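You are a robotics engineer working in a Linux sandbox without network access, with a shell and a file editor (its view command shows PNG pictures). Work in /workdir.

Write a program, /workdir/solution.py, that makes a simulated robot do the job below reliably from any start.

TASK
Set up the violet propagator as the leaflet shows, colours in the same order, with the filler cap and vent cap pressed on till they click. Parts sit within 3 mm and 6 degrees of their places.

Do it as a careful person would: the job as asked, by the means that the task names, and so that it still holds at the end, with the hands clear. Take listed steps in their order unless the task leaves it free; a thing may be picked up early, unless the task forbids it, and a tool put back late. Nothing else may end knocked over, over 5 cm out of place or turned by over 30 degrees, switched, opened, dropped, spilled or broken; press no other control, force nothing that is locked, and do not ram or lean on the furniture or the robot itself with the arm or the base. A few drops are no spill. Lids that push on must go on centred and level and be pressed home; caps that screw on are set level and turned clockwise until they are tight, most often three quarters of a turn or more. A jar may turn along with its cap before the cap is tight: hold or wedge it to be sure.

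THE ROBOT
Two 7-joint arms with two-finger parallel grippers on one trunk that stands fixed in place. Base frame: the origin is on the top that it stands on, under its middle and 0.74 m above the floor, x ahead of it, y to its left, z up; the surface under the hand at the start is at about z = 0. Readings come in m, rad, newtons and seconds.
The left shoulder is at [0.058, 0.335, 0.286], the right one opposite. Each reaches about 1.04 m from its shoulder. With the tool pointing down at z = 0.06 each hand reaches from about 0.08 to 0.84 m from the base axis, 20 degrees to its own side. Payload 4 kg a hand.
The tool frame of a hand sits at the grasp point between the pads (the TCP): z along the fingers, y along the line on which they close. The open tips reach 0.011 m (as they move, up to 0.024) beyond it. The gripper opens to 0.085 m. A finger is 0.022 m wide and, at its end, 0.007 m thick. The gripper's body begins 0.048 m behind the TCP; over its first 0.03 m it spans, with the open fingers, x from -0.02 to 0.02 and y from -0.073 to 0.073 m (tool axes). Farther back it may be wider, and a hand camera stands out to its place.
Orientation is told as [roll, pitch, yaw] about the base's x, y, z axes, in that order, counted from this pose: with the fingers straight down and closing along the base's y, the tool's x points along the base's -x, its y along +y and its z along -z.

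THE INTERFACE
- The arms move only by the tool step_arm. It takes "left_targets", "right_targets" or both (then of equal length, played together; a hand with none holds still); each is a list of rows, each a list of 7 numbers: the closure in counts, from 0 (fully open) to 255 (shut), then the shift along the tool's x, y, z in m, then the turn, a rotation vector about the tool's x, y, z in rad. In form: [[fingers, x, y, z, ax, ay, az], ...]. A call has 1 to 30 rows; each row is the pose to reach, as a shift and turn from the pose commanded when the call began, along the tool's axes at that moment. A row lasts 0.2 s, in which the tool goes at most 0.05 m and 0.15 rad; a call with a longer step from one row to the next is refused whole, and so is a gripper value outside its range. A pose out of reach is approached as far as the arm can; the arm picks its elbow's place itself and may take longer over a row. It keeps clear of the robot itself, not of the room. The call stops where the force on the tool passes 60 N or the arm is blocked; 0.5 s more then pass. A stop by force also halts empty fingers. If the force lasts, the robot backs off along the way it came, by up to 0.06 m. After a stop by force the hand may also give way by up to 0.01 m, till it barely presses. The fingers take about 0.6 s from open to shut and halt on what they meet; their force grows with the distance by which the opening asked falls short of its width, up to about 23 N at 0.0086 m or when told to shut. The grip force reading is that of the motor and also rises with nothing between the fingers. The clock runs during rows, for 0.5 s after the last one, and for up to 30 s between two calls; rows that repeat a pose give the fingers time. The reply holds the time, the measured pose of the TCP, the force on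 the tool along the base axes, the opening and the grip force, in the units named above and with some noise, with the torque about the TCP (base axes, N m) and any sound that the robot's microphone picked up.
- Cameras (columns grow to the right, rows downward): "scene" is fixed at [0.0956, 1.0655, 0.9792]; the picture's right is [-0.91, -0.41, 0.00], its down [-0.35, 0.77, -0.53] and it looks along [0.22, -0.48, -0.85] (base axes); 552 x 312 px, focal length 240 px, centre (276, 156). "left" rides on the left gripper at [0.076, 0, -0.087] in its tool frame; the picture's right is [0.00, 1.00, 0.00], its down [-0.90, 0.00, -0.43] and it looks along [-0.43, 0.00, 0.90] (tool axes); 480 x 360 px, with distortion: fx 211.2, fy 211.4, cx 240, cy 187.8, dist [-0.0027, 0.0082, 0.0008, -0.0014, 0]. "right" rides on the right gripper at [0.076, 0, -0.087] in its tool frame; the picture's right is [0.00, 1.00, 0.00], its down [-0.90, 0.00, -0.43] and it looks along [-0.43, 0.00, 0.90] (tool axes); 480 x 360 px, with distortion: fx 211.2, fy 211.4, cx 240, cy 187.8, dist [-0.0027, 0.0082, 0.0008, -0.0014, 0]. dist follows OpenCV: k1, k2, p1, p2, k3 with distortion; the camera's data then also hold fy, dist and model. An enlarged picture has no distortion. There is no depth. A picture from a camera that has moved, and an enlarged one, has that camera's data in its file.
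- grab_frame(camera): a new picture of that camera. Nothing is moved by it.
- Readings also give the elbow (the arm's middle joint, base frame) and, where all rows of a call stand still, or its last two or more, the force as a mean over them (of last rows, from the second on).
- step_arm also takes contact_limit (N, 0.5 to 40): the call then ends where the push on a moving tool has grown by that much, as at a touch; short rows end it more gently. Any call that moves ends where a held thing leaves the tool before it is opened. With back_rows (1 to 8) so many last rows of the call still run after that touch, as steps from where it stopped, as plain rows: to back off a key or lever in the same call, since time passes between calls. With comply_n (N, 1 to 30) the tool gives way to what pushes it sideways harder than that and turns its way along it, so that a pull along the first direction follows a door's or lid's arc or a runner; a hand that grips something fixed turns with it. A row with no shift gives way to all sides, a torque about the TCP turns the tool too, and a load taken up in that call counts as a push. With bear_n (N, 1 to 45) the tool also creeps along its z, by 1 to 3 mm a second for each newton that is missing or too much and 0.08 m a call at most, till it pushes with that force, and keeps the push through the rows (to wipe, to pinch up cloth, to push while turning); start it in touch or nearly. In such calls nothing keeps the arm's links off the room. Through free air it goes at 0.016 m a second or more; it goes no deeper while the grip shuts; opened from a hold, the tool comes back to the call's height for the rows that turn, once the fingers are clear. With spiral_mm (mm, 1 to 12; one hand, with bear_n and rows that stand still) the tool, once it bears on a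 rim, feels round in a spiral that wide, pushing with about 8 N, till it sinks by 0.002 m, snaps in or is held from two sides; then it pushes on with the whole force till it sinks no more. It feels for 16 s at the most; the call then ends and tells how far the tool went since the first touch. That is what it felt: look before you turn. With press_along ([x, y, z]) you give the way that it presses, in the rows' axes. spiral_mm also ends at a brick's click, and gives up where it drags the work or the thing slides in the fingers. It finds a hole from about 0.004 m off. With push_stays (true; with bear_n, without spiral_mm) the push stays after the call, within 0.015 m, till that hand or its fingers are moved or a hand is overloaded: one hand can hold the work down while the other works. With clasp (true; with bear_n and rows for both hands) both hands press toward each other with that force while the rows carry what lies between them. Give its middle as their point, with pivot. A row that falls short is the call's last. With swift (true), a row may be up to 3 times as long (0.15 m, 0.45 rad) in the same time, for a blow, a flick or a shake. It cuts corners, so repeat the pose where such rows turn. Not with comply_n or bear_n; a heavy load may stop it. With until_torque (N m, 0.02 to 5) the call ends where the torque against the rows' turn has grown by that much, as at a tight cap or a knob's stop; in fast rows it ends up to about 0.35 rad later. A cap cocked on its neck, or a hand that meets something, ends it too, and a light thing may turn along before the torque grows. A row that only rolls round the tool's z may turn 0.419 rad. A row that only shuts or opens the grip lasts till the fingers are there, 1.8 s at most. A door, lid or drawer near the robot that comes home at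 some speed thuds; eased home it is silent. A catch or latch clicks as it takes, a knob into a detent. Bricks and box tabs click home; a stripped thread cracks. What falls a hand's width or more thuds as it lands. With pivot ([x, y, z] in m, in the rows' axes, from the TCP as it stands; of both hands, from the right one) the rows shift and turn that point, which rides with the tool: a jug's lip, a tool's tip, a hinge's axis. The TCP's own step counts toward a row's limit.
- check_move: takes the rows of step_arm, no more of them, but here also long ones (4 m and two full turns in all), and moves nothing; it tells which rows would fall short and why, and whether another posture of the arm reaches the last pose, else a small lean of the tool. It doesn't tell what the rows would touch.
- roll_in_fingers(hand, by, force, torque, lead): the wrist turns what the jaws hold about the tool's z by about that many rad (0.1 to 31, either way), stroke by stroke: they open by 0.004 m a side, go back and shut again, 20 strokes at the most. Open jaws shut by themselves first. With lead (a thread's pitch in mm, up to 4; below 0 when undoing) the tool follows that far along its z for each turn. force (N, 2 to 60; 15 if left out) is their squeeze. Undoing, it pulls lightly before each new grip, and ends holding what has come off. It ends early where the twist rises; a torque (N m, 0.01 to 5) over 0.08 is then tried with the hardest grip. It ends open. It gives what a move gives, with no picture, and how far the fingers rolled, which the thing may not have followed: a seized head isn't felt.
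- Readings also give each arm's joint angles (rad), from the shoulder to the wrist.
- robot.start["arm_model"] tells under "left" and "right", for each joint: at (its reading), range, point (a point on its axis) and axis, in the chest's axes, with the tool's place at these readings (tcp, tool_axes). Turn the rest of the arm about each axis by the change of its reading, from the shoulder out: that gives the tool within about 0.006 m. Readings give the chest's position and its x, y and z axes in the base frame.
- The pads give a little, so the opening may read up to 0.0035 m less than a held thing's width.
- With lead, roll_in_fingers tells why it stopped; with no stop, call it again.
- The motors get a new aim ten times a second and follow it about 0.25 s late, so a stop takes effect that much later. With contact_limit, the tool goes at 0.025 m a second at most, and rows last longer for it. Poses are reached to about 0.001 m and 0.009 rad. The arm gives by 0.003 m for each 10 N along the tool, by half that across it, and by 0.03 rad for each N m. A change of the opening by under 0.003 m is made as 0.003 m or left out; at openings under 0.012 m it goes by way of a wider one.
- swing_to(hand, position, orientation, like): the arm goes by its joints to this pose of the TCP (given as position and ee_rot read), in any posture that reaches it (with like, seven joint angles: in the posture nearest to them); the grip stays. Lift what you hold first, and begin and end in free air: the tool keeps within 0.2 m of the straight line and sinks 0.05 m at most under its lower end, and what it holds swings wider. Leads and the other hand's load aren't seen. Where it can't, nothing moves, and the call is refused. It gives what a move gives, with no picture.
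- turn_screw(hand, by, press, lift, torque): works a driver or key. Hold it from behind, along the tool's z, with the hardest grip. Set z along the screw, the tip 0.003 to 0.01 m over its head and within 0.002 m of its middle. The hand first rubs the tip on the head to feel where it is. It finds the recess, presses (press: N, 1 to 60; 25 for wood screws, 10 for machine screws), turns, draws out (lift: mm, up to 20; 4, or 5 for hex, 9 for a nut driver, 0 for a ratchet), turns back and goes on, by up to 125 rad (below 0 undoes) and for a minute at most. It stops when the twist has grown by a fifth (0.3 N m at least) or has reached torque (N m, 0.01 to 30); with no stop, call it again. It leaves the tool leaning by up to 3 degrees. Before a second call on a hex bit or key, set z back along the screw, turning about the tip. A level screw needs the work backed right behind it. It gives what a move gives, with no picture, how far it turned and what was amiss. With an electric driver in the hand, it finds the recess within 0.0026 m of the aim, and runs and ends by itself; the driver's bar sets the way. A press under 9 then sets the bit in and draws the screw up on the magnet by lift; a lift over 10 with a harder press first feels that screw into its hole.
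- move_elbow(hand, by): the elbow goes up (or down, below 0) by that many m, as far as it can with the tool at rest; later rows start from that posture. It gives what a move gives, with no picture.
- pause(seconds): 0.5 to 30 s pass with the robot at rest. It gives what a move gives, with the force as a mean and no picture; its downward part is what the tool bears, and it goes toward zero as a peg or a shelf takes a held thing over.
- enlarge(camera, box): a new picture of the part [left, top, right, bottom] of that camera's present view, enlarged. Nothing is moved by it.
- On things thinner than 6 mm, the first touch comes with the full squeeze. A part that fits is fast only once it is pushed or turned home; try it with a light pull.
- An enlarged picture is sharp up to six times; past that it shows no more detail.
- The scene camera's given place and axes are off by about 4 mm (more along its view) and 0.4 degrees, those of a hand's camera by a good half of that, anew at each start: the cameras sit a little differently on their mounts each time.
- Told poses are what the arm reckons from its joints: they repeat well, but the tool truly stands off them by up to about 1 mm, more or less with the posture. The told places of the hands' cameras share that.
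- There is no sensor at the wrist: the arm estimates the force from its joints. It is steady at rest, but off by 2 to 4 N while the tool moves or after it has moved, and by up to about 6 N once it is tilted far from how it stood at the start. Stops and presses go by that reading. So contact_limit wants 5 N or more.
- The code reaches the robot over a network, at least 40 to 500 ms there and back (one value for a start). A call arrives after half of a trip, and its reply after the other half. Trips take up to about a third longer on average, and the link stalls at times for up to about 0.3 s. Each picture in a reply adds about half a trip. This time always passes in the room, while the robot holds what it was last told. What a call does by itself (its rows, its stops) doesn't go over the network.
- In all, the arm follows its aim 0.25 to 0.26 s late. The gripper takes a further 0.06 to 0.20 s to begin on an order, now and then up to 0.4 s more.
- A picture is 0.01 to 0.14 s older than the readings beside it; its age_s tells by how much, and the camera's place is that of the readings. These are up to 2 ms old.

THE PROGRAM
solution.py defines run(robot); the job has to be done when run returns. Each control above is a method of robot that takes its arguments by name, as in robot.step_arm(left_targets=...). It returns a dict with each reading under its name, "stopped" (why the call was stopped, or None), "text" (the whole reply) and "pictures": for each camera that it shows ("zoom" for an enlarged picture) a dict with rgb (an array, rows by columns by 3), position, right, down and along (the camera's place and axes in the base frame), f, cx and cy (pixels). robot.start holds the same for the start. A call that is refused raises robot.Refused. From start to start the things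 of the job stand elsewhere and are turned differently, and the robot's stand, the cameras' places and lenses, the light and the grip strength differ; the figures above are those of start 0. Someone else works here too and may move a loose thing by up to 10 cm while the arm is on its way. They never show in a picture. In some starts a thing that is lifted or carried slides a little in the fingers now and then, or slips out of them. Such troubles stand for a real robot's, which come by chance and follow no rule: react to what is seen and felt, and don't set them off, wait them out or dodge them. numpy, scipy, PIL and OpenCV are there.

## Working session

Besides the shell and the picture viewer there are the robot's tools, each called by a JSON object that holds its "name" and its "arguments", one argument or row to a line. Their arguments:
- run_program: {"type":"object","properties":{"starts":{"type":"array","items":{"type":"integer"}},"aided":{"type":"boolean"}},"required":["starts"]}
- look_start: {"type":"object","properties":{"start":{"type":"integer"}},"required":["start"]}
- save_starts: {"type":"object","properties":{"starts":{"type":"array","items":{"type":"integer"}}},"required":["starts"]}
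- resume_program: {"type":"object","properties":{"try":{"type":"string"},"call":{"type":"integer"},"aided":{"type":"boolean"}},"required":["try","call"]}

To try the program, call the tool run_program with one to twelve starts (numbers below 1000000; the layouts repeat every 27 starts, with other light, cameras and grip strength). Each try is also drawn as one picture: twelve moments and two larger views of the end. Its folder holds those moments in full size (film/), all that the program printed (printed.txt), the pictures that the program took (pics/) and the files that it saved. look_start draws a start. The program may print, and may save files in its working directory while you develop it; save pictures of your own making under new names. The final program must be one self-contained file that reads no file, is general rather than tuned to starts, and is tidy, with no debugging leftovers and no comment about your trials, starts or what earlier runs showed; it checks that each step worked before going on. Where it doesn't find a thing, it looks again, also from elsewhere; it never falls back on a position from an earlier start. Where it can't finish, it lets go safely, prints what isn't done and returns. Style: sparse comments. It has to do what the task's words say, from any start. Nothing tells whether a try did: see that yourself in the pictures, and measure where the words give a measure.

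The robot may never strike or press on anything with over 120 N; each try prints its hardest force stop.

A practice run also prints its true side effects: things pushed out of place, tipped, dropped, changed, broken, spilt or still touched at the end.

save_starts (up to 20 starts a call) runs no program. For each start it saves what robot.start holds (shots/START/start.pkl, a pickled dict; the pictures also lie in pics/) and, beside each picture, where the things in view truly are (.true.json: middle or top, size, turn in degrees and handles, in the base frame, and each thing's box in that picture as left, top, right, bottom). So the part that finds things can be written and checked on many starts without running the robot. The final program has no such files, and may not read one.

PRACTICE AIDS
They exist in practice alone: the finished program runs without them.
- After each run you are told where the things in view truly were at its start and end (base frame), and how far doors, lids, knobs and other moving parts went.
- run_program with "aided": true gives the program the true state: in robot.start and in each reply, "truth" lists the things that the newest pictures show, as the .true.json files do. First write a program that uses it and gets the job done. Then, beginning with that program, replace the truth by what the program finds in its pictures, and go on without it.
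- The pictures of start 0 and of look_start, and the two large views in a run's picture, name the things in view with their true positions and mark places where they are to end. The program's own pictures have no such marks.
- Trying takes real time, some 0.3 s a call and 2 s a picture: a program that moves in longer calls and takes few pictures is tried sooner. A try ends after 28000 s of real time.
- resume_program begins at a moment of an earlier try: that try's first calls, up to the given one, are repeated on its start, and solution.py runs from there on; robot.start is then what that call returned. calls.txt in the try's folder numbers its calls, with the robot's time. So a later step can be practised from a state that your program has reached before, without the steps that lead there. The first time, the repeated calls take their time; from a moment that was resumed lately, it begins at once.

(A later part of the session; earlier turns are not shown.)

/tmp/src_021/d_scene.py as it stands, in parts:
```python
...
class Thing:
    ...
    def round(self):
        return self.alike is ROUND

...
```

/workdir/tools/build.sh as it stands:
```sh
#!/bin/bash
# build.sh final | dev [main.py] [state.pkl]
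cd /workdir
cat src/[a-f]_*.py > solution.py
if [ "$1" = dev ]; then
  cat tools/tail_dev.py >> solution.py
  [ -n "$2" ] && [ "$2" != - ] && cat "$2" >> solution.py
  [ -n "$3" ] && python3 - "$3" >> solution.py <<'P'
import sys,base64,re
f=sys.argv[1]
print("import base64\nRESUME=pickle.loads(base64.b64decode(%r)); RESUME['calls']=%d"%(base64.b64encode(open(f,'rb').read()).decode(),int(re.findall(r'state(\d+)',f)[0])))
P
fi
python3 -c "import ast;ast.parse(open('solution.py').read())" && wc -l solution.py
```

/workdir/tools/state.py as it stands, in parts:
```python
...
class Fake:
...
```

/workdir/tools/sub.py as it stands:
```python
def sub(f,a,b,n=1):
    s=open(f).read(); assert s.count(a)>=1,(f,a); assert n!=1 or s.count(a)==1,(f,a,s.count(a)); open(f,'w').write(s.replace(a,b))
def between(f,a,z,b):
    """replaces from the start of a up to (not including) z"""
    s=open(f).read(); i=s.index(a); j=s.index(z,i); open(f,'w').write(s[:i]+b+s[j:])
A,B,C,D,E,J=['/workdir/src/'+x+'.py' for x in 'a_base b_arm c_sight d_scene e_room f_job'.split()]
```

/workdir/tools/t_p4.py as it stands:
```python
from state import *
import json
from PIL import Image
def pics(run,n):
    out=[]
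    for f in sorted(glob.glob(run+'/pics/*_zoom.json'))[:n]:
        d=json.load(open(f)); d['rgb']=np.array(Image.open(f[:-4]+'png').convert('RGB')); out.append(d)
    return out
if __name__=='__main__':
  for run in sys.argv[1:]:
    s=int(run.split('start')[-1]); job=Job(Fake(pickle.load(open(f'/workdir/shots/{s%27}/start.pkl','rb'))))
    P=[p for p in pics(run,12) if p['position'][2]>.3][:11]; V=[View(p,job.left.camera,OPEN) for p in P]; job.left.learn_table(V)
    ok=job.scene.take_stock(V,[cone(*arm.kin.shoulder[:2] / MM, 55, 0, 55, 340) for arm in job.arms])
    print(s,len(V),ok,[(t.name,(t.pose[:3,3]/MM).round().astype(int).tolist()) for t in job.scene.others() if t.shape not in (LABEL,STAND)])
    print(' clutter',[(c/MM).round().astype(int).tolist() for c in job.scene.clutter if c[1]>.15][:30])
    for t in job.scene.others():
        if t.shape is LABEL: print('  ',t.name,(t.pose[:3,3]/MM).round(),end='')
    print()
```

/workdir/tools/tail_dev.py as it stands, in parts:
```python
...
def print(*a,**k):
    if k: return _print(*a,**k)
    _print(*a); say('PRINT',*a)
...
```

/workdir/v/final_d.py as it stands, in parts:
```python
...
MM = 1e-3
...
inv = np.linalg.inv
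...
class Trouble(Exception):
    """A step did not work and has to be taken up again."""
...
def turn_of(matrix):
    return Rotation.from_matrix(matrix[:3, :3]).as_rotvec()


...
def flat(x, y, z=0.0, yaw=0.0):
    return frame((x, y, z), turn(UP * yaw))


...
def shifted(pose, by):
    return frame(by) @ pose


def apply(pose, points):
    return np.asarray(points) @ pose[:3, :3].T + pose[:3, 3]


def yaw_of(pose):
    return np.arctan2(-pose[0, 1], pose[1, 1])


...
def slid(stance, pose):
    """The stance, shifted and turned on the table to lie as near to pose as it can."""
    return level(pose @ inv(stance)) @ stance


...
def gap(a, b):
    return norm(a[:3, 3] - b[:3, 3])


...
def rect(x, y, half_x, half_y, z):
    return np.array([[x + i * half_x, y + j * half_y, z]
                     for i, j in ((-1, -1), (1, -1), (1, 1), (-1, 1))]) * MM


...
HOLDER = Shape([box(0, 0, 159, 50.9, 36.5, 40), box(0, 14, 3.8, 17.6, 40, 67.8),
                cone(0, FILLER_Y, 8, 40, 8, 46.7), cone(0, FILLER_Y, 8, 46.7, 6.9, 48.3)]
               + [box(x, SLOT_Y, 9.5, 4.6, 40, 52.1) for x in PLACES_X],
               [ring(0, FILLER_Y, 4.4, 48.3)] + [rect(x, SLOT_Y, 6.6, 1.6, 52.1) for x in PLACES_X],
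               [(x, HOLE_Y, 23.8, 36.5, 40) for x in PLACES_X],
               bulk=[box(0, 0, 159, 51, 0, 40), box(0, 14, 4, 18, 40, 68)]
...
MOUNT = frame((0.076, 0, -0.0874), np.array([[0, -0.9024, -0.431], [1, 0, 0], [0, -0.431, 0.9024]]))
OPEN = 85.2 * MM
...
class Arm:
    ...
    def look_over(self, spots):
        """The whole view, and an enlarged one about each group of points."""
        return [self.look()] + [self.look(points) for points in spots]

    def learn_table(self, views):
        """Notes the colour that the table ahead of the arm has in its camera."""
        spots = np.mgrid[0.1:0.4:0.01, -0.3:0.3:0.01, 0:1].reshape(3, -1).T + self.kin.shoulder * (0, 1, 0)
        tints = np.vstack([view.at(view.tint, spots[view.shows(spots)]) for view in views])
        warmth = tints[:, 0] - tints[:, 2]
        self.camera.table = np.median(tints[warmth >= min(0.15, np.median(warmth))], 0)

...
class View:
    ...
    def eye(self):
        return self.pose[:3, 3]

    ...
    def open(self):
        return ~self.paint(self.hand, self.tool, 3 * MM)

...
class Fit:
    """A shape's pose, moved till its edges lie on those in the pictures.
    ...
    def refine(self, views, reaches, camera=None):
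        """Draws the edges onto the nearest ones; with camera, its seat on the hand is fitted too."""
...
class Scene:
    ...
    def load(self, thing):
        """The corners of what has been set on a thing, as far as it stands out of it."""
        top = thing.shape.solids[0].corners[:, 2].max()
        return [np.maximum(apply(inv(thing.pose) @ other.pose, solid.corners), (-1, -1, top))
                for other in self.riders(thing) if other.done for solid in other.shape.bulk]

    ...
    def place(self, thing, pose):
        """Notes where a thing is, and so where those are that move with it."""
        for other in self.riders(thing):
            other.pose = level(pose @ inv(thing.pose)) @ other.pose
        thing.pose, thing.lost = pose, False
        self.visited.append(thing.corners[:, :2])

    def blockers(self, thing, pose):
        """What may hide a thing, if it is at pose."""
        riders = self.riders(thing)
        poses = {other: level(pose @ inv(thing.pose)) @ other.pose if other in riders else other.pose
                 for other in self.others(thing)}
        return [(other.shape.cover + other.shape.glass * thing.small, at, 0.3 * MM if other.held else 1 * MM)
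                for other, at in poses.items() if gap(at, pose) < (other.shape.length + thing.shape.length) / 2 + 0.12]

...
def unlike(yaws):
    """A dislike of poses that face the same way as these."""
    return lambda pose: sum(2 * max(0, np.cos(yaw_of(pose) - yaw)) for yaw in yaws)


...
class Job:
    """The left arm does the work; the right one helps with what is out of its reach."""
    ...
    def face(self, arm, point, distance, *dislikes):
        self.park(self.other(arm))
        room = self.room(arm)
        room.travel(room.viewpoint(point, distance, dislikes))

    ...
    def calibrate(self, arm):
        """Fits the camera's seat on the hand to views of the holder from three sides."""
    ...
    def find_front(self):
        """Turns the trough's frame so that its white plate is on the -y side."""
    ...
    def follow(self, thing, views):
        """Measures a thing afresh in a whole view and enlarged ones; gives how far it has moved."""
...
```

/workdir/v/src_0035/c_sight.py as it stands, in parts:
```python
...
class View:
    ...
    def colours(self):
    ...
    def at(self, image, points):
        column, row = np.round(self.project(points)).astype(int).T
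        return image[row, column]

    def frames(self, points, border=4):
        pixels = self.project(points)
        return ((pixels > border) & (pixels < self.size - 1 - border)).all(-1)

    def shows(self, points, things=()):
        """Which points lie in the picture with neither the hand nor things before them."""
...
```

```bash
cd /workdir; python3 - <<'P'
exec(open('/workdir/tools/sub.py').read())
between(J,'    def calibrate(self, arm):','    def find_front(self):','''    def calibrate(self, arm):
        """Fits the camera's seat on the hand to views of the holder from three sides."""
        scene, holder, sides, yaws, spots = self.scene, self.scene["holder"], [], [], []
        for _ in range(3):
            self.face(arm, holder.middle, 0.22, unlike(yaws))
            yaws.append(yaw_of(arm.pose))
            sides.append(arm.look_over([apply(holder.pose, rect(0, 0, 75, 45, 40))]))
            if self.follow(holder, sides[-1]) > 18 * MM and spots:
                raise Trouble("the holder has moved while it was measured")
            spots.append(holder.pose[:3, 3])
        pose = shifted(holder.pose, np.mean(spots, 0) - spots[-1])
        fit = Fit(HOLDER, holder.colour, pose, (0.02, 0.02, 0.2 * MM, 0.001, 0.001, 0.2),
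                  scene.blockers(holder, pose), slid(holder.stance, pose))
        fit.refine(sum(sides, []), np.geomspace(7 * MM, 0.5 * MM, 10), arm.camera)
        if any(gap(scene.fit(holder, fit.pose, views, 7 * MM).pose, fit.pose) > 4 * MM for views in sides):
            arm.camera.fix = np.eye(4)
            raise Trouble("the views of the holder disagree")
        scene.place(holder, fit.pose)
        arm.camera.fitted = True

''')
P
grep -n "^def gap" -A3 src/*.py; grep -n "^def shifted" -A5 src/*.py; grep -n "def look_over" -A8 src/*.py; tools/build.sh final; cd tools; cat state.py | head -30
cat > t_p9.py <<'P'
from t_p4 import *
run='../runs/043_start198'; job=Job(Fake(pickle.load(open(f'/workdir/shots/9/start.pkl','rb'))))
A=pics(run,54); V=[View(p,job.left.camera,OPEN) for p in A[:11]]; job.left.learn_table(V); sc=job.scene
for n,p in pickle.load(open('/tmp/p198.pkl','rb')).items(): sc[n].pose=p
h=sc['holder']; p0=h.pose; cam=job.left.camera
job.face=lambda *a:None
for ks,shift in eval(sys.argv[1]):
    cam.fix=np.eye(4); cam.fitted=False; h.pose=p0
    S=[[View(p,cam,OPEN) for p in A[k:k+2]] for k in ks]
    for w in S[0]:
        w.told=shifted(w.told,np.array([.6,-.8,0])*shift*MM); w.tool=w.told@inv(MOUNT)
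    job.left.look_over=lambda *a:S.pop(0)
    try: job.calibrate(job.left); r='ok'
    except Trouble as e: r=str(e)
    print(ks,shift,r,(h.pose[:3,3]/MM).round(1).tolist(),(cam.fix[:3,3]/MM).round(1),np.degrees(turn_of(cam.fix)).round(2),flush=True)
P
export OMP_NUM_THREADS=1 OPENBLAS_NUM_THREADS=1
(timeout 100 python3 t_p9.py "[((12,24,14),0),((48,50,52),0),((20,22,24),-10)]" > /tmp/a1 2>&1) & (timeout 100 python3 t_p9.py "[((12,14,16),0),((20,22,24),0),((20,22,24),10)]" >/tmp/a2 2>&1) ; wait; cat /tmp/a1 /tmp/a2
```

```text
src/a_base.py:102:def gap(a, b):
src/a_base.py-103-    return norm(a[:3, 3] - b[:3, 3])
src/a_base.py-104-
src/a_base.py-105-
src/a_base.py:77:def shifted(pose, by):
src/a_base.py-78-    return frame(by) @ pose
src/a_base.py-79-
src/a_base.py-80-
src/a_base.py-81-def apply(pose, points):
src/a_base.py-82-    return np.asarray(points) @ pose[:3, :3].T + pose[:3, 3]
src/b_arm.py:157:    def look_over(self, spots):
src/b_arm.py-158-        """The whole view, and an enlarged one about each group of points."""
src/b_arm.py-159-        return [self.look()] + [self.look(points) for points in spots]
src/b_arm.py-160-
src/b_arm.py-161-    def learn_table(self, views):
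src/b_arm.py-162-        """Notes the colour that the table ahead of the arm has in its camera."""
src/b_arm.py-163-        spots = np.mgrid[0.1:0.4:0.01, -0.3:0.3:0.01, 0:1].reshape(3, -1).T + self.kin.shoulder * (0, 1, 0)
src/b_arm.py-164-        tints = np.vstack([view.at(view.tint, spots[view.shows(spots)]) for view in views])
src/b_arm.py-165-        warmth = tints[:, 0] - tints[:, 2]
2005 solution.py
import sys
from off import *
class Fake:
    class Refused(Exception): pass
    def __init__(s,start): s.start=start
def load_job(run,n=None):
    d=glob.glob(f'/workdir/runs/{run}*')[0]; s=int(d.split('start')[-1])
    f=sorted(glob.glob(d+'/state*.pkl'))[-1] if n is None else d+'/state%03d.pkl'%n
    st=pickle.load(open(f,'rb'))
    start=pickle.load(open(f'/workdir/shots/{s if s<39 else s%27}/start.pkl','rb')); start['arm_model']=st['model'] or start['arm_model']
    job=Job(Fake(start))
    for n,x in st['things'].items(): vars(job.scene[n]).update(x)
    vars(job.scene).update(st['scene'])
    for n,k in st.get('holds',{}).items(): job.scene[n].hold=job.scene[n].holds[k]
    for a,x in zip(job.arms,st['arms']):
        vars(a.camera).update(x['cam']); a.closure=x['closure']; a.held=x['held'] and job.scene[x['held']]; a.grip=x['grip']
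        if 'joints' in x: a.joints,a.width=x['joints'],x['width']; a.pose=a.kin.forward(a.joints)[0]
    return job
def map_of(job,arm=0):
    r=job.room(job.arms[arm]); h=r.heights[0][600:1700,700:2500]
    im=cv2.applyColorMap(np.clip(h*1.5,0,255).astype(np.uint8),cv2.COLORMAP_TURBO); im[h==0]=30
    g=np.mgrid[0:1100:10,0:1800:10].reshape(2,-1).T; p=(g+(600,700))*MM+r.CORNER
    for u in g[(p@r.walls[:,:2].T+r.walls[:,2]).max(1)>0]: im[u[0]:u[0]+4,u[1]:u[1]+4]=140
    return cv2.resize(im[::-1,::-1],None,fx=.36,fy=.36,interpolation=cv2.INTER_AREA)
if __name__=='__main__':
    cv2.imwrite('/workdir/v/f.png',mont([map_of(load_job(r)) for r in sys.argv[1:]],2,1,sys.argv[1:]))
(12, 24, 14) 0 ok [192.1, 924.5, 0.1] [ 3.1 -0.9 -5.8] [-0.07  0.1   0.02]
(48, 50, 52) 0 ok [192.3, 924.6, 0.1] [ 3.2 -1.  -5.7] [-0.11  0.11 -0.05]
(12, 14, 16) 0 ok [192.2, 924.6, -0.0] [ 3.5 -1.  -5.8] [-0.08  0.13 -0.52]
(20, 22, 24) 0 ok [192.1, 924.6, 0.1] [ 3.5 -0.9 -5.7] [-0.06  0.    0.03]
```

```bash
cd /workdir; cp solution.py v/final_e.py; md5sum solution.py; awk 'length>120' solution.py | wc -l
```

```text
1202cb44fc080fefb2cb69928ee07a09  solution.py
0
```

{"name": "run_program", "arguments": {
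  "starts": [225,189,190,191,192]
}}

```text
start 225: the program ran to its end; ended at 700 s after 340 calls; force stops 0; side effects: none; picture: runs/044_start225/film.png
truly, at the start (base frame, m): water trough middle [0.331, 0.65, 0.024], turned -94.0 degrees; pot holder middle [0.193, 0.924, 0.034], turned -4.0 degrees; pink pot middle [0.166, 0.33, 0.037], turned -63.0 degrees; pink plant label middle [0.36, 0.342, 0.03], turned -79.0 degrees; blue pot middle [0.188, 0.43, 0.037], turned -157.0 degrees; blue plant label middle [0.344, 0.42, 0.03], turned -79.0 degrees; yellow pot middle [0.474, 0.341, 0.037], turned -174.0 degrees; yellow plant label middle [0.368, 0.303, 0.03], turned -79.0 degrees; purple pot middle [0.232, 0.231, 0.037], turned -176.0 degrees; purple plant label middle [0.351, 0.381, 0.03], turned -79.0 degrees; clear dome middle [0.372, 1.081, 0.048], turned 8.0 degrees; filler cap middle [0.14, 0.586, 0.008], turned -100.0 degrees; vent cap middle [0.192, 0.516, 0.007], turned 164.0 degrees; hanger hook middle [0.295, 0.115, 0.071], turned -90.0 degrees; feeder leaflet middle [0.514, -0.19, 0.133], turned -90.0 degrees; hook block middle [0.295, 0.115, 0.01], turned -90.0 degrees
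truly, at the end (base frame, m): water trough middle [0.33, 0.65, 0.024], turned -94.0 degrees; pot holder middle [0.331, 0.651, 0.038], turned -94.0 degrees; pink pot middle [0.353, 0.767, 0.048], turned 154.0 degrees; pink plant label middle [0.303, 0.771, 0.066], turned -94.0 degrees; blue pot middle [0.348, 0.697, 0.048], turned -133.0 degrees; blue plant label middle [0.297, 0.701, 0.066], turned -94.0 degrees; yellow pot middle [0.341, 0.601, 0.048], turned -124.0 degrees; yellow plant label middle [0.292, 0.606, 0.066], turned -95.0 degrees; purple pot middle [0.336, 0.533, 0.048], turned 125.0 degrees; purple plant label middle [0.285, 0.535, 0.066], turned -94.0 degrees; clear dome middle [0.329, 0.651, 0.088], turned 86.0 degrees; filler cap middle [0.297, 0.653, 0.052], turned -45.0 degrees; vent cap middle [0.329, 0.651, 0.134], turned 117.0 degrees; nectar dish middle [0.25, -0.27, 0.048], turned -90.0 degrees
The propagator is set up.

start 189: the program ran to its end; ended at 1909 s after 590 calls; force stops 0; side effects: none; picture: runs/044_start189/film.png
truly, at the start (base frame, m): water trough middle [0.247, 0.51, 0.024], turned -179.0 degrees; pot holder middle [0.458, 0.791, 0.034], turned -1.0 degrees; pink pot middle [0.317, 0.257, 0.037], turned 30.0 degrees; pink plant label middle [0.42, 0.192, 0.03], turned -99.0 degrees; blue pot middle [0.631, 0.157, 0.037], turned -62.0 degrees; blue plant label middle [0.433, 0.271, 0.03], turned -99.0 degrees; yellow pot middle [0.312, 0.351, 0.037], turned -43.0 degrees; yellow plant label middle [0.414, 0.152, 0.03], turned -99.0 degrees; purple pot middle [0.198, 0.349, 0.037], turned -34.0 degrees; purple plant label middle [0.425, 0.231, 0.03], turned -99.0 degrees; clear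 dome middle [0.253, 0.963, 0.048], turned -8.0 degrees; filler cap middle [0.248, 0.742, 0.008], turned -116.0 degrees; vent cap middle [0.415, 0.691, 0.007], turned -111.0 degrees; hanger hook middle [0.395, 0.015, 0.071], turned -90.0 degrees; hook block middle [0.395, 0.015, 0.01], turned -90.0 degrees; ant moat middle [0.285, 0.015, 0.013], turned -90.0 degrees
truly, at the end (base frame, m): water trough middle [0.247, 0.51, 0.024], turned -179.0 degrees; pot holder middle [0.458, 0.791, 0.034], turned -1.0 degrees; pink pot middle [0.317, 0.257, 0.037], turned 30.0 degrees; pink plant label middle [0.42, 0.192, 0.03], turned -99.0 degrees; blue pot middle [0.631, 0.157, 0.037], turned -62.0 degrees; blue plant label middle [0.433, 0.271, 0.03], turned -99.0 degrees; yellow pot middle [0.312, 0.351, 0.037], turned -43.0 degrees; yellow plant label middle [0.414, 0.152, 0.03], turned -99.0 degrees; purple pot middle [0.198, 0.349, 0.037], turned -34.0 degrees; purple plant label middle [0.425, 0.231, 0.03], turned -99.0 degrees; clear dome middle [0.253, 0.963, 0.048], turned -8.0 degrees; filler cap middle [0.248, 0.742, 0.008], turned -116.0 degrees; vent cap middle [0.415, 0.691, 0.007], turned -111.0 degrees; nectar dish middle [0.35, -0.37, 0.048], turned -90.0 degrees
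Trying again: the holder is nowhere to be seen.
Trying again: the holder is nowhere to be seen.
Trying again: the holder is nowhere to be seen.
Trying again: the holder is nowhere to be seen.
Trying again: the holder is nowhere to be seen.
Trying again: the holder is nowhere to be seen.
Trying again: the holder is nowhere to be seen.
Trying again: the holder is nowhere to be seen.
Trying again: the holder is nowhere to be seen.
Trying again: the holder is nowhere to be seen.
Trying again: the holder is nowhere to be seen.
Trying again: the holder is nowhere to be seen.
Not in place: holder, pink pot, blue pot, yellow pot, purple pot, pink label, blue label, yellow label, purple label, filler cap, dome, vent cap.

start 190: the program ran to its end; ended at 735 s after 362 calls; force stops 0; side effects: none; picture: runs/044_start190/film.png
truly, at the start (base frame, m): water trough middle [0.444, 0.39, 0.024], turned -89.0 degrees; pot holder middle [0.417, 0.658, 0.034], turned -179.0 degrees; pink pot middle [0.174, 0.441, 0.037], turned 70.0 degrees; pink plant label middle [0.401, 0.104, 0.03], turned -58.0 degrees; blue pot middle [0.27, 0.04, 0.037], turned 159.0 degrees; blue plant label middle [0.359, 0.172, 0.03], turned -58.0 degrees; yellow pot middle [0.237, 0.146, 0.037], turned -20.0 degrees; yellow plant label middle [0.422, 0.07, 0.03], turned -58.0 degrees; purple pot middle [0.283, 0.227, 0.037], turned 18.0 degrees; purple plant label middle [0.379, 0.137, 0.03], turned -58.0 degrees; clear dome middle [0.274, 0.796, 0.048], turned -176.0 degrees; filler cap middle [0.308, 0.518, 0.008], turned 129.0 degrees; vent cap middle [0.326, 0.358, 0.007], turned 165.0 degrees; label stand middle [0.39, 0.121, 0.011], turned -58.0 degrees; propagator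 leaflet middle [0.624, 0.334, 0.133], turned -90.0 degrees; hanger hook middle [0.395, -0.185, 0.071], turned -90.0 degrees
truly, at the end (base frame, m): water trough middle [0.444, 0.388, 0.024], turned -89.0 degrees; pot holder middle [0.445, 0.388, 0.038], turned -89.0 degrees; pink pot middle [0.457, 0.506, 0.048], turned 56.0 degrees; pink plant label middle [0.406, 0.505, 0.066], turned -89.0 degrees; blue pot middle [0.458, 0.437, 0.048], turned -129.0 degrees; blue plant label middle [0.408, 0.436, 0.066], turned -89.0 degrees; yellow pot middle [0.46, 0.34, 0.048], turned 40.0 degrees; yellow plant label middle [0.41, 0.34, 0.066], turned -89.0 degrees; purple pot middle [0.461, 0.27, 0.048], turned 40.0 degrees; purple plant label middle [0.411, 0.269, 0.066], turned -89.0 degrees; clear dome middle [0.444, 0.388, 0.088], turned -89.0 degrees; filler cap middle [0.411, 0.388, 0.052], turned 135.0 degrees; vent cap middle [0.444, 0.388, 0.134], turned 159.0 degrees; hanger hook middle [0.395, -0.185, 0.071], turned -90.0 degrees
Trying again: the pink pot is not where it was.
The propagator is set up.

start 191: the program ran to its end; ended at 744 s after 333 calls; force stops 0; side effects: none; picture: runs/044_start191/film.png
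truly, at the start (base frame, m): water trough middle [0.436, 0.361, 0.024], turned -88.0 degrees; pot holder middle [0.349, 0.603, 0.034], turned -2.0 degrees; pink pot middle [0.32, 0.235, 0.037], turned 95.0 degrees; pink plant label middle [0.403, 0.023, 0.03], turned -73.0 degrees; blue pot middle [0.251, 0.105, 0.037], turned 22.0 degrees; blue plant label middle [0.38, 0.1, 0.03], turned -73.0 degrees; yellow pot middle [0.177, 0.367, 0.037], turned 140.0 degrees; yellow plant label middle [0.414, -0.015, 0.03], turned -73.0 degrees; purple pot middle [0.241, 0.191, 0.037], turned -176.0 degrees; purple plant label middle [0.39, 0.061, 0.03], turned -73.0 degrees; clear dome middle [0.512, 0.772, 0.048], turned 167.0 degrees; filler cap middle [0.151, 0.255, 0.008], turned 77.0 degrees; vent cap middle [0.272, 0.322, 0.007], turned -1.0 degrees; label stand middle [0.397, 0.042, 0.011], turned -73.0 degrees; hanger hook middle [0.395, -0.185, 0.071], turned -90.0 degrees; propagator leaflet middle [0.636, 0.406, 0.133], turned -91.0 degrees
truly, at the end (base frame, m): water trough middle [0.436, 0.361, 0.024], turned -88.0 degrees; pot holder middle [0.436, 0.362, 0.038], turned -88.0 degrees; pink pot middle [0.445, 0.48, 0.048], turned 130.0 degrees; pink plant label middle [0.396, 0.479, 0.066], turned -88.0 degrees; blue pot middle [0.448, 0.41, 0.048], turned 93.0 degrees; blue plant label middle [0.396, 0.41, 0.066], turned -88.0 degrees; yellow pot middle [0.452, 0.314, 0.048], turned 79.0 degrees; yellow plant label middle [0.403, 0.312, 0.066], turned -88.0 degrees; purple pot middle [0.455, 0.245, 0.048], turned -147.0 degrees; purple plant label middle [0.405, 0.242, 0.066], turned -87.0 degrees; clear dome middle [0.436, 0.36, 0.088], turned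 -88.0 degrees; filler cap middle [0.402, 0.36, 0.052], turned 132.0 degrees; vent cap middle [0.436, 0.36, 0.134], turned 44.0 degrees; hanger hook middle [0.395, -0.185, 0.071], turned -90.0 degrees
The propagator is set up.

start 192: the program ran to its end; ended at 730 s after 350 calls; force stops 0; side effects: none; picture: runs/044_start192/film.png
truly, at the start (base frame, m): water trough middle [0.448, 0.532, 0.024], turned -92.0 degrees; pot holder middle [0.311, 0.779, 0.034], turned 3.0 degrees; pink pot middle [0.298, 0.362, 0.037], turned 122.0 degrees; pink plant label middle [0.466, 0.242, 0.03], turned -101.0 degrees; blue pot middle [0.148, 0.501, 0.037], turned -107.0 degrees; blue plant label middle [0.481, 0.32, 0.03], turned -101.0 degrees; yellow pot middle [0.316, 0.229, 0.037], turned -28.0 degrees; yellow plant label middle [0.458, 0.202, 0.03], turned -101.0 degrees; purple pot middle [0.17, 0.311, 0.037], turned 47.0 degrees; purple plant label middle [0.472, 0.281, 0.03], turned -101.0 degrees; clear dome middle [0.312, 0.973, 0.048], turned 170.0 degrees; filler cap middle [0.176, 0.608, 0.008], turned 5.0 degrees; vent cap middle [0.342, 0.597, 0.007], turned -96.0 degrees; propagator leaflet middle [0.643, 0.558, 0.133], turned -90.0 degrees; hanger hook middle [0.395, 0.015, 0.071], turned -90.0 degrees; hook block middle [0.395, 0.015, 0.01], turned -90.0 degrees
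truly, at the end (base frame, m): water trough middle [0.448, 0.532, 0.024], turned -92.0 degrees; pot holder middle [0.447, 0.533, 0.038], turned -92.0 degrees; pink pot middle [0.465, 0.651, 0.048], turned -133.0 degrees; pink plant label middle [0.415, 0.653, 0.066], turned -92.0 degrees; blue pot middle [0.463, 0.581, 0.048], turned -119.0 degrees; blue plant label middle [0.412, 0.583, 0.066], turned -92.0 degrees; yellow pot middle [0.46, 0.485, 0.048], turned 14.0 degrees; yellow plant label middle [0.41, 0.485, 0.066], turned -91.0 degrees; purple pot middle [0.458, 0.414, 0.048], turned 3.0 degrees; purple plant label middle [0.408, 0.417, 0.066], turned -91.0 degrees; clear dome middle [0.448, 0.532, 0.088], turned -92.0 degrees; filler cap middle [0.413, 0.534, 0.052], turned 34.0 degrees; vent cap middle [0.448, 0.532, 0.134], turned 60.0 degrees; nectar dish middle [0.35, -0.37, 0.048], turned -90.0 degrees
Trying again: the dome is not where it was.
The propagator is set up.
```

```bash
cd /workdir/tools; ls ../runs/044_start189/pics | wc -l; cat > t_p10.py <<'P'
from t_p4 import *
run='../runs/044_start189'; job=Job(Fake(pickle.load(open(f'/workdir/shots/0/start.pkl','rb'))))
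A=pics(run,12); V=[View(p,job.left.camera,OPEN) for p in A[:11]]; job.left.learn_table(V); sc=job.scene
print(job.left.camera.table)
ims=[]
for p,v in zip(A,V):
    if v.frames(np.array([[.458,.791,.02]])).all():
        im=p['rgb'][...,::-1].copy(); m=np.zeros_like(im)
        for n,c in dict(grey=(200,200,200),green=(0,255,0),blue=(255,0,0),purple=(200,0,120),pink=(200,150,255),yellow=(0,255,255),red=(0,0,255)).items(): m[v.colours[n]]=c
        ims+=[im,m]
        pt=apply(flat(.458,.791,0),rect(0,0,100,40,40)); print(np.round([v.at(v.tint[...,k]-job.left.camera.table[k],pt) for k in range(3)],2).T.tolist())
ims=[cv2.resize(i,(480,360)) for i in ims[:8]]
while len(ims)%4: ims.append(ims[0]*0)
cv2.imwrite('/workdir/v/f.png',np.vstack([np.hstack(ims[k:k+4]) for k in range(0,len(ims),4)]))
P
export OMP_NUM_THREADS=1 OPENBLAS_NUM_THREADS=1; timeout 60 python3 t_p10.py; sed -n 1,17p ../src/c_sight.py; sed -n 161,172p ../src/b_arm.py
```

```text
448
[4.413475  4.2390814 3.9912364]
[[-1.6100000143051147, -1.340000033378601, -0.9700000286102295], [0.4000000059604645, 0.38999998569488525, 0.3199999928474426], [-0.5099999904632568, -0.25, 0.10000000149011612], [-2.380000114440918, -2.25, -2.0899999141693115]]
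[[-1.090000033378601, -1.0099999904632568, -0.8899999856948853], [-0.3100000023841858, -0.3799999952316284, -0.41999998688697815], [0.3199999928474426, 0.3700000047683716, 0.47999998927116394], [-0.8600000143051147, -0.8100000023841858, -0.7400000095367432]]


# ---------------------------------------------------------------- pictures

# Colours as log(red / green) and log(blue / green), counted from those of the table.
PALETTE = (("wood", 0, 0), ("wood", 0.1, -0.2), ("grey", -0.13, 0.22), ("grey", -0.18, 0.36),
           ("green", -0.45, -0.03), ("green", -0.5, -0.45), ("green", -0.65, 0.15),
           ("blue", -0.38, 0.6), ("blue", -0.55, 0.9), ("purple", 0.2, 0.66), ("purple", 0.38, 1.0),
           ("pink", 0.27, 0.32), ("pink", 0.5, 0.45), ("red", 0.58, 0.03), ("red", 0.7, 0.3),
           ("red", 1.0, 0.15), ("yellow", 0.05, -0.7))


def camera_pose(picture):
    axes = np.column_stack([picture["right"], picture["down"], picture["along"]])
    return frame(picture["position"], Rotation.from_matrix(axes).as_matrix())


    def learn_table(self, views):
        """Notes the colour that the table ahead of the arm has in its camera."""
        spots = np.mgrid[0.1:0.4:0.01, -0.3:0.3:0.01, 0:1].reshape(3, -1).T + self.kin.shoulder * (0, 1, 0)
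        tints = np.vstack([view.at(view.tint, spots[view.shows(spots)]) for view in views])
        warmth = tints[:, 0] - tints[:, 2]
        self.camera.table = np.median(tints[warmth >= min(0.15, np.median(warmth))], 0)

    def body(self, joints, width=85):
        """A few points that stand for the arm and its hand."""
        pose = self.kin.forward(joints)[0]
        return np.vstack([self.kin.spine(joints), apply(pose, [(0, 0, -0.02), (0, 0, -0.08), (0.06, 0, -0.11)])])Traceback (most recent call last):
  File "/workdir/tools/t_p10.py", line 11, in <module>
    pt=apply(flat(.458,.791,0),rect(0,0,100,40,40)); print(np.round([v.at(v.tint[...,k]-job.left.camera.table[k],pt) for k in range(3)],2).T.tolist())
                                                                     ~~~~^^^^^^^^^^^^^^^^^^^^^^^^^^^^^^^^^^^^^^^^^^^
  File "/workdir/src/c_sight.py", line 72, in at
    return image[row, column]
           ~~~~~^^^^^^^^^^^^^
IndexError: index 493 is out of bounds for axis 1 with size 480
```

View /workdir/v/f.png

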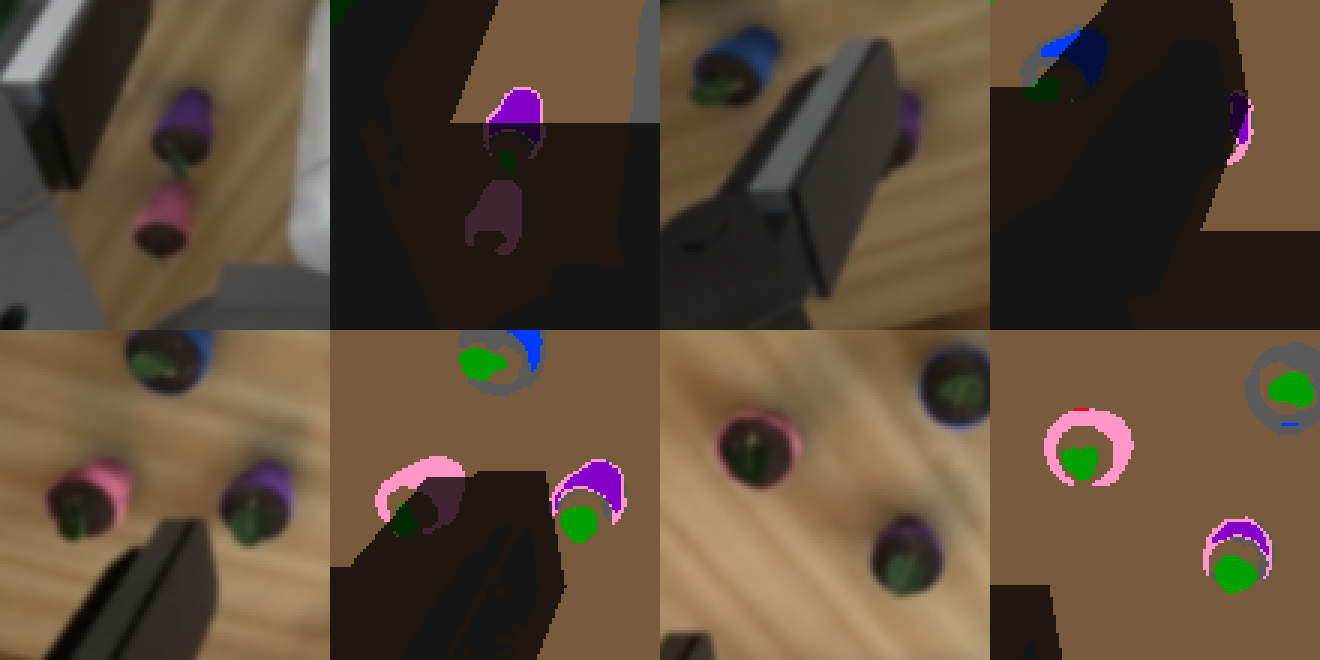

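```bash
cd /workdir/tools; sed -i '/pt=apply(flat/d' t_p10.py; export OMP_NUM_THREADS=1 OPENBLAS_NUM_THREADS=1; timeout 60 python3 t_p10.py
```

```text
[4.413475  4.2390814 3.9912364]
```

View /workdir/v/f.png

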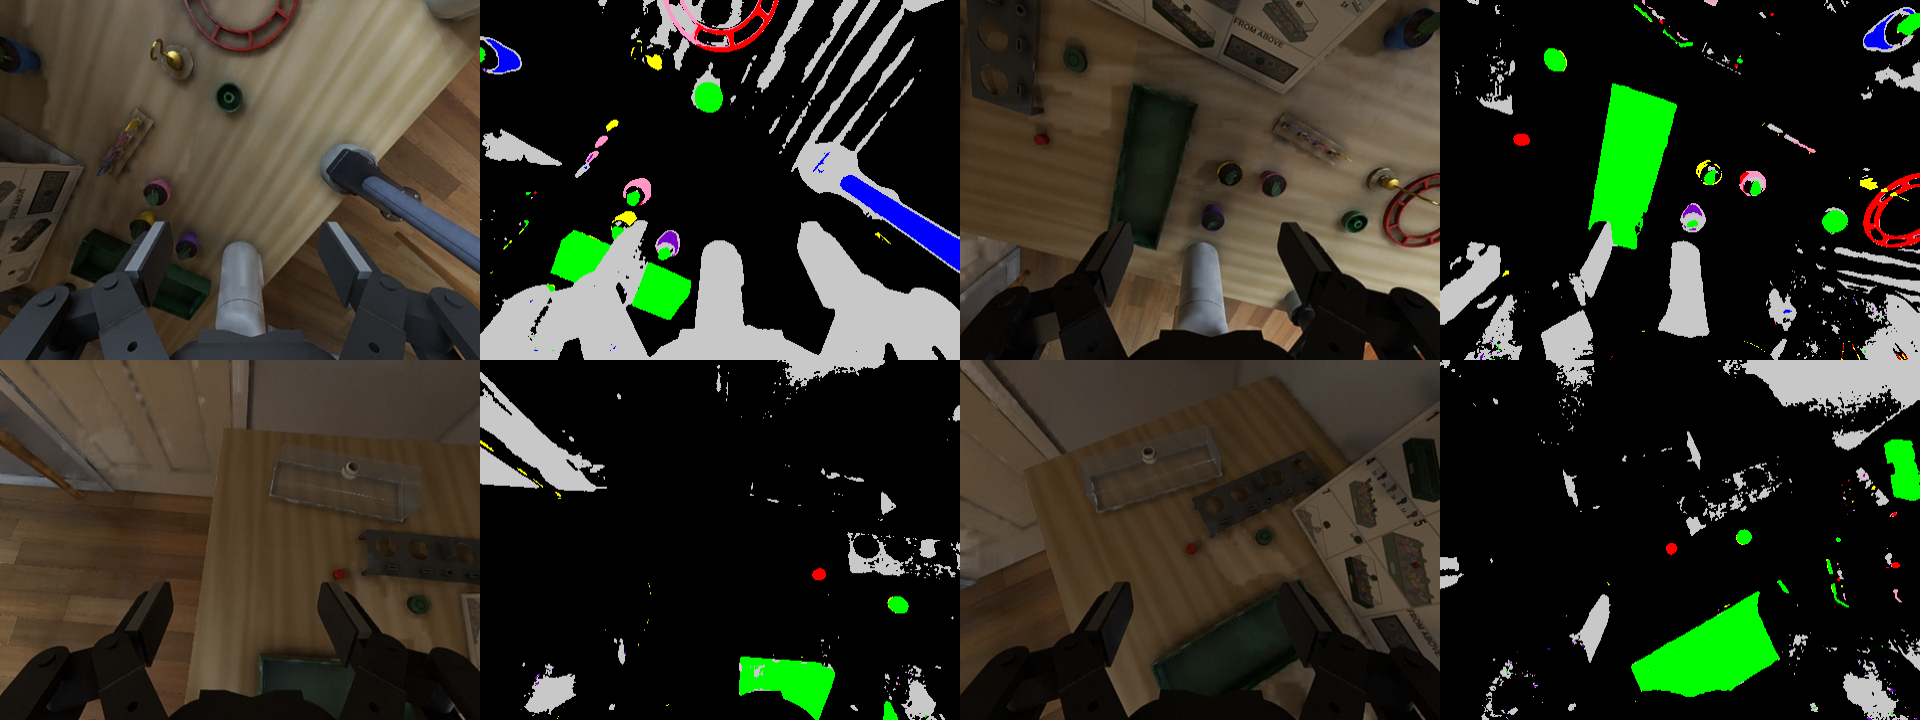

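```bash
cd /workdir/tools; grep -n "camera.table\|\.table" ../src/*.py; sed -n 61,92p ../src/c_sight.py; ls ../runs/*/pics -d | wc -l; ls ../shots/0/pics; cat > t_p11.py <<'P'
from t_p4 import *
import os
def truth(s,name):
    for f in glob.glob(f'/workdir/shots/{s%27}/pics/*.true.json'):
        d=json.load(open(f)); d=d if isinstance(d,list) else d.get('things',d)
        for t in d:
            if t['name']==name: return t
out={}
for run in sys.argv[1:]:
    s=int(run.split('start')[-1]); job=Job(Fake(pickle.load(open(f'/workdir/shots/{s%27}/start.pkl','rb'))))
    P=[p for p in pics(run,11) if p['position'][2]>.3][:11]
    if len(P)<8: continue
    V=[View(p,job.left.camera,OPEN) for p in P]; job.left.learn_table(V); T=job.left.camera.table
    t=truth(s,'pot holder')
    if s==int(sys.argv[1].split('start')[-1]): print(t)
    spots=np.mgrid[0.1:0.5:0.01,-0.3:1.1:0.01,0:1].reshape(3,-1).T; S=[];C=[]
    for v in V:
        q=spots[v.shows(spots)]; S.append(q); C.append(v.at(v.tint,q)-T)
    S,C=np.vstack(S),np.vstack(C); ch=C[:,[0,2]]-C[:,[1]]
    row=' '.join('%5.2f,%5.2f'%tuple(np.median(ch[abs(S[:,1]-y)<.15],0)) for y in (0,.25,.5,.75,.95))
    yaw=[x for k,x in t.items() if 'turn' in k][0]; m=t['middle']
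    pt=apply(flat(m[0],m[1],0,np.radians(yaw)),np.array([(x,y,40) for x in (-83,0,83) for y in range(-10,30,3)])*MM)
    H=np.vstack([v.at(v.tint,pt[v.shows(pt)])-T for v in V]); h=np.median(H[:,[0,2]]-H[:,[1]],0)
    print(s,row,'| holder y %.2f  %5.2f,%5.2f'%(m[1],*h),flush=True)
P
export OMP_NUM_THREADS=1 OPENBLAS_NUM_THREADS=1; timeout 100 python3 t_p11.py ../runs/044_start189 ../runs/044_start19* ../runs/044_start225 ../runs/04[123]_* ../runs/038_*
```

```text
../src/b_arm.py:166:        self.camera.table = np.median(tints[warmth >= min(0.15, np.median(warmth))], 0)
../src/c_sight.py:22:        self.fix, self.fitted, self.table = np.eye(4), False, None
../src/c_sight.py:50:        tint = self.tint - self.camera.table
../src/d_scene.py:350:            own, light = view.colours[thing.colour] & ~hidden, (view.tint - view.camera.table).mean(2)
    def project(self, points):
        pose = self.pose
        local = (points - pose[:3, 3]) @ pose[:3, :3]
        return local[..., :2] / np.maximum(local[..., 2:], 5 * MM) * self.f + self.centre

    def ground(self, pixels, z):
        rays = np.c_[(pixels - self.centre) / self.f, np.ones(len(pixels))] @ self.pose[:3, :3].T
        return self.eye + rays * (z - self.eye[2]) / np.minimum(rays[:, 2:], -0.05)

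    def at(self, image, points):
        column, row = np.round(self.project(points)).astype(int).T
        return image[row, column]

    def frames(self, points, border=4):
        pixels = self.project(points)
        return ((pixels > border) & (pixels < self.size - 1 - border)).all(-1)

    def shows(self, points, things=()):
        """Which points lie in the picture with neither the hand nor things before them."""
        shown = self.frames(points)
        for solids, pose, grow in [(self.hand, self.tool, 1.5 * MM)] + list(things):
            back = inv(pose)
            eye = apply(back, self.eye)
            for solid in solids:
                shown[shown] = solid.entry(eye, apply(back, points[shown]), grow) == 1
        return shown

    def paint(self, solids, pose, grow=0.0):
        mask = np.zeros(self.size[::-1], np.uint8)
        for solid in solids:
            self.fill(mask, apply(pose, solid.corners + grow * solid.outward), 1)
        return mask > 0
99
000_left.json
000_left.png
000_left.true.json
000_right.json
000_right.png
000_right.true.json
000_scene.json
000_scene.png
000_scene.true.json
{'name': 'pot holder', 'centre': [0.458, 0.791, 0.034], 'size': [0.318, 0.102, 0.068], 'yaw': -1.0, 'tilt': 0, 'foot_top_z': [0.0, 0.068], 'box': [186, 170, 264, 221]}
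Traceback (most recent call last):
  File "/workdir/tools/t_p11.py", line 21, in <module>
    yaw=[x for k,x in t.items() if 'turn' in k][0]; m=t['middle']
        ~~~~~~~~~~~~~~~~~~~~~~~~~~~~~~~~~~~~~~~^^^
IndexError: list index out of range
```

```bash
cd /workdir/tools; sed -i "s/yaw=\[x for k,x in t.items() if 'turn' in k\]\[0\]; m=t\['middle'\]/yaw=t['yaw']; m=t['centre']/; s/    if s==int(sys.argv.*/    if t is None: continue/" t_p11.py; export OMP_NUM_THREADS=1 OPENBLAS_NUM_THREADS=1; timeout 80 python3 t_p11.py ../runs/044_start189 ../runs/044_start19* ../runs/044_start225 ../runs/04[123]_* ../runs/038_*  ../runs/03[4567]_* 2>&1 | tail -60
```

```text
189 -0.07, 0.04 -0.03, 0.01 -0.02,-0.13  0.08,-0.18  0.04,-0.07 | holder y 0.79  -0.07, 0.09
190 -0.07, 0.07 -0.04, 0.02 -0.01,-0.02 -0.07, 0.14 -0.07, 0.15 | holder y 0.66  -0.13, 0.23
191 -0.05, 0.06 -0.02, 0.01 -0.04,-0.01 -0.01,-0.02 -0.09, 0.15 | holder y 0.60  -0.18, 0.26
192 -0.07, 0.05 -0.04, 0.02 -0.02,-0.06  0.04,-0.10  0.00, 0.01 | holder y 0.78  -0.09, 0.15
225 -0.02, 0.05 -0.02, 0.03 -0.03,-0.02 -0.01,-0.08 -0.01,-0.06 | holder y 0.92  -0.14, 0.21
176 -0.01, 0.02 -0.00, 0.00 -0.03,-0.03  0.07,-0.11  0.05,-0.07 | holder y 0.92  -0.08, 0.16
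178 -0.02, 0.02 -0.01, 0.01 -0.00,-0.05  0.02,-0.04 -0.11, 0.20 | holder y 0.80  -0.13, 0.24
179 -0.02, 0.02 -0.03,-0.00 -0.01,-0.00 -0.04, 0.07 -0.10, 0.22 | holder y 0.54  -0.17, 0.28
180 -0.03, 0.07 -0.02, 0.04 -0.06,-0.03 -0.10,-0.07 -0.03, 0.02 | holder y 0.85  -0.15, 0.21
184 -0.02, 0.02  0.00,-0.00 -0.01,-0.04  0.03,-0.10 -0.04, 0.13 | holder y 0.86  -0.09, 0.19
185 -0.07, 0.12 -0.05, 0.08 -0.10,-0.03  0.00,-0.08 -0.02, 0.03 | holder y 0.84  -0.13, 0.19
186 -0.04, 0.05 -0.02, 0.03 -0.11,-0.02 -0.07,-0.03 -0.04, 0.07 | holder y 0.81  -0.14, 0.23
187 -0.06, 0.07 -0.04, 0.02 -0.02,-0.01  0.00,-0.01 -0.09, 0.16 | holder y 0.51  -0.17, 0.27
205 -0.04, 0.06 -0.02, 0.02 -0.00,-0.05  0.00,-0.03 -0.07, 0.15 | holder y 0.80  -0.16, 0.26
193 -0.05, 0.08 -0.03, 0.05 -0.06, 0.00 -0.08,-0.07  0.00,-0.06 | holder y 0.92  -0.12, 0.21
196 -0.06, 0.11 -0.02, 0.07 -0.02,-0.03 -0.00,-0.08  0.03,-0.09 | holder y 0.71  -0.13, 0.21
198 -0.03, 0.03 -0.03, 0.01 -0.03,-0.02  0.00,-0.10  0.02,-0.09 | holder y 0.92  -0.11, 0.18
211 -0.01, 0.03 -0.01, 0.01 -0.02,-0.02 -0.02,-0.02 -0.05, 0.07 | holder y 0.86  -0.18, 0.29
166 -0.04, 0.10 -0.02, 0.05 -0.03,-0.01 -0.09,-0.08  0.01,-0.06 | holder y 0.92  -0.13, 0.22
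172 -0.04, 0.04 -0.03, 0.01 -0.06,-0.03  0.02,-0.07 -0.07, 0.15 | holder y 0.84  -0.10, 0.20
173 -0.02, 0.03 -0.00, 0.01 -0.03,-0.09  0.07,-0.10  0.00, 0.03 | holder y 0.83  -0.09, 0.18
174 -0.12, 0.06 -0.06, 0.05  0.00,-0.02  0.01,-0.02 -0.05, 0.09 | holder y 0.27  -0.18, 0.28
165 -0.07, 0.09 -0.03, 0.04 -0.02,-0.02 -0.01,-0.05 -0.06, 0.12 | holder y 0.78  -0.14, 0.22
167 -0.03, 0.07 -0.01, 0.03 -0.01,-0.02 -0.05,-0.07 -0.00,-0.05 | holder y 0.92  -0.14, 0.22
168 -0.05, 0.08 -0.03, 0.02 -0.00, 0.00 -0.05, 0.15 -0.09, 0.22 | holder y 0.47  -0.13, 0.24
169 -0.06, 0.05 -0.03, 0.02 -0.01,-0.05  0.01,-0.09  0.03,-0.10 | holder y 0.71  -0.15, 0.23
170 -0.06, 0.09 -0.05, 0.03 -0.05, 0.01 -0.00, 0.00 -0.09, 0.19 | holder y 0.55  -0.14, 0.23
171 -0.03, 0.03 -0.02, 0.00 -0.02,-0.04  0.01,-0.13  0.04,-0.11 | holder y 0.92  -0.10, 0.19
```

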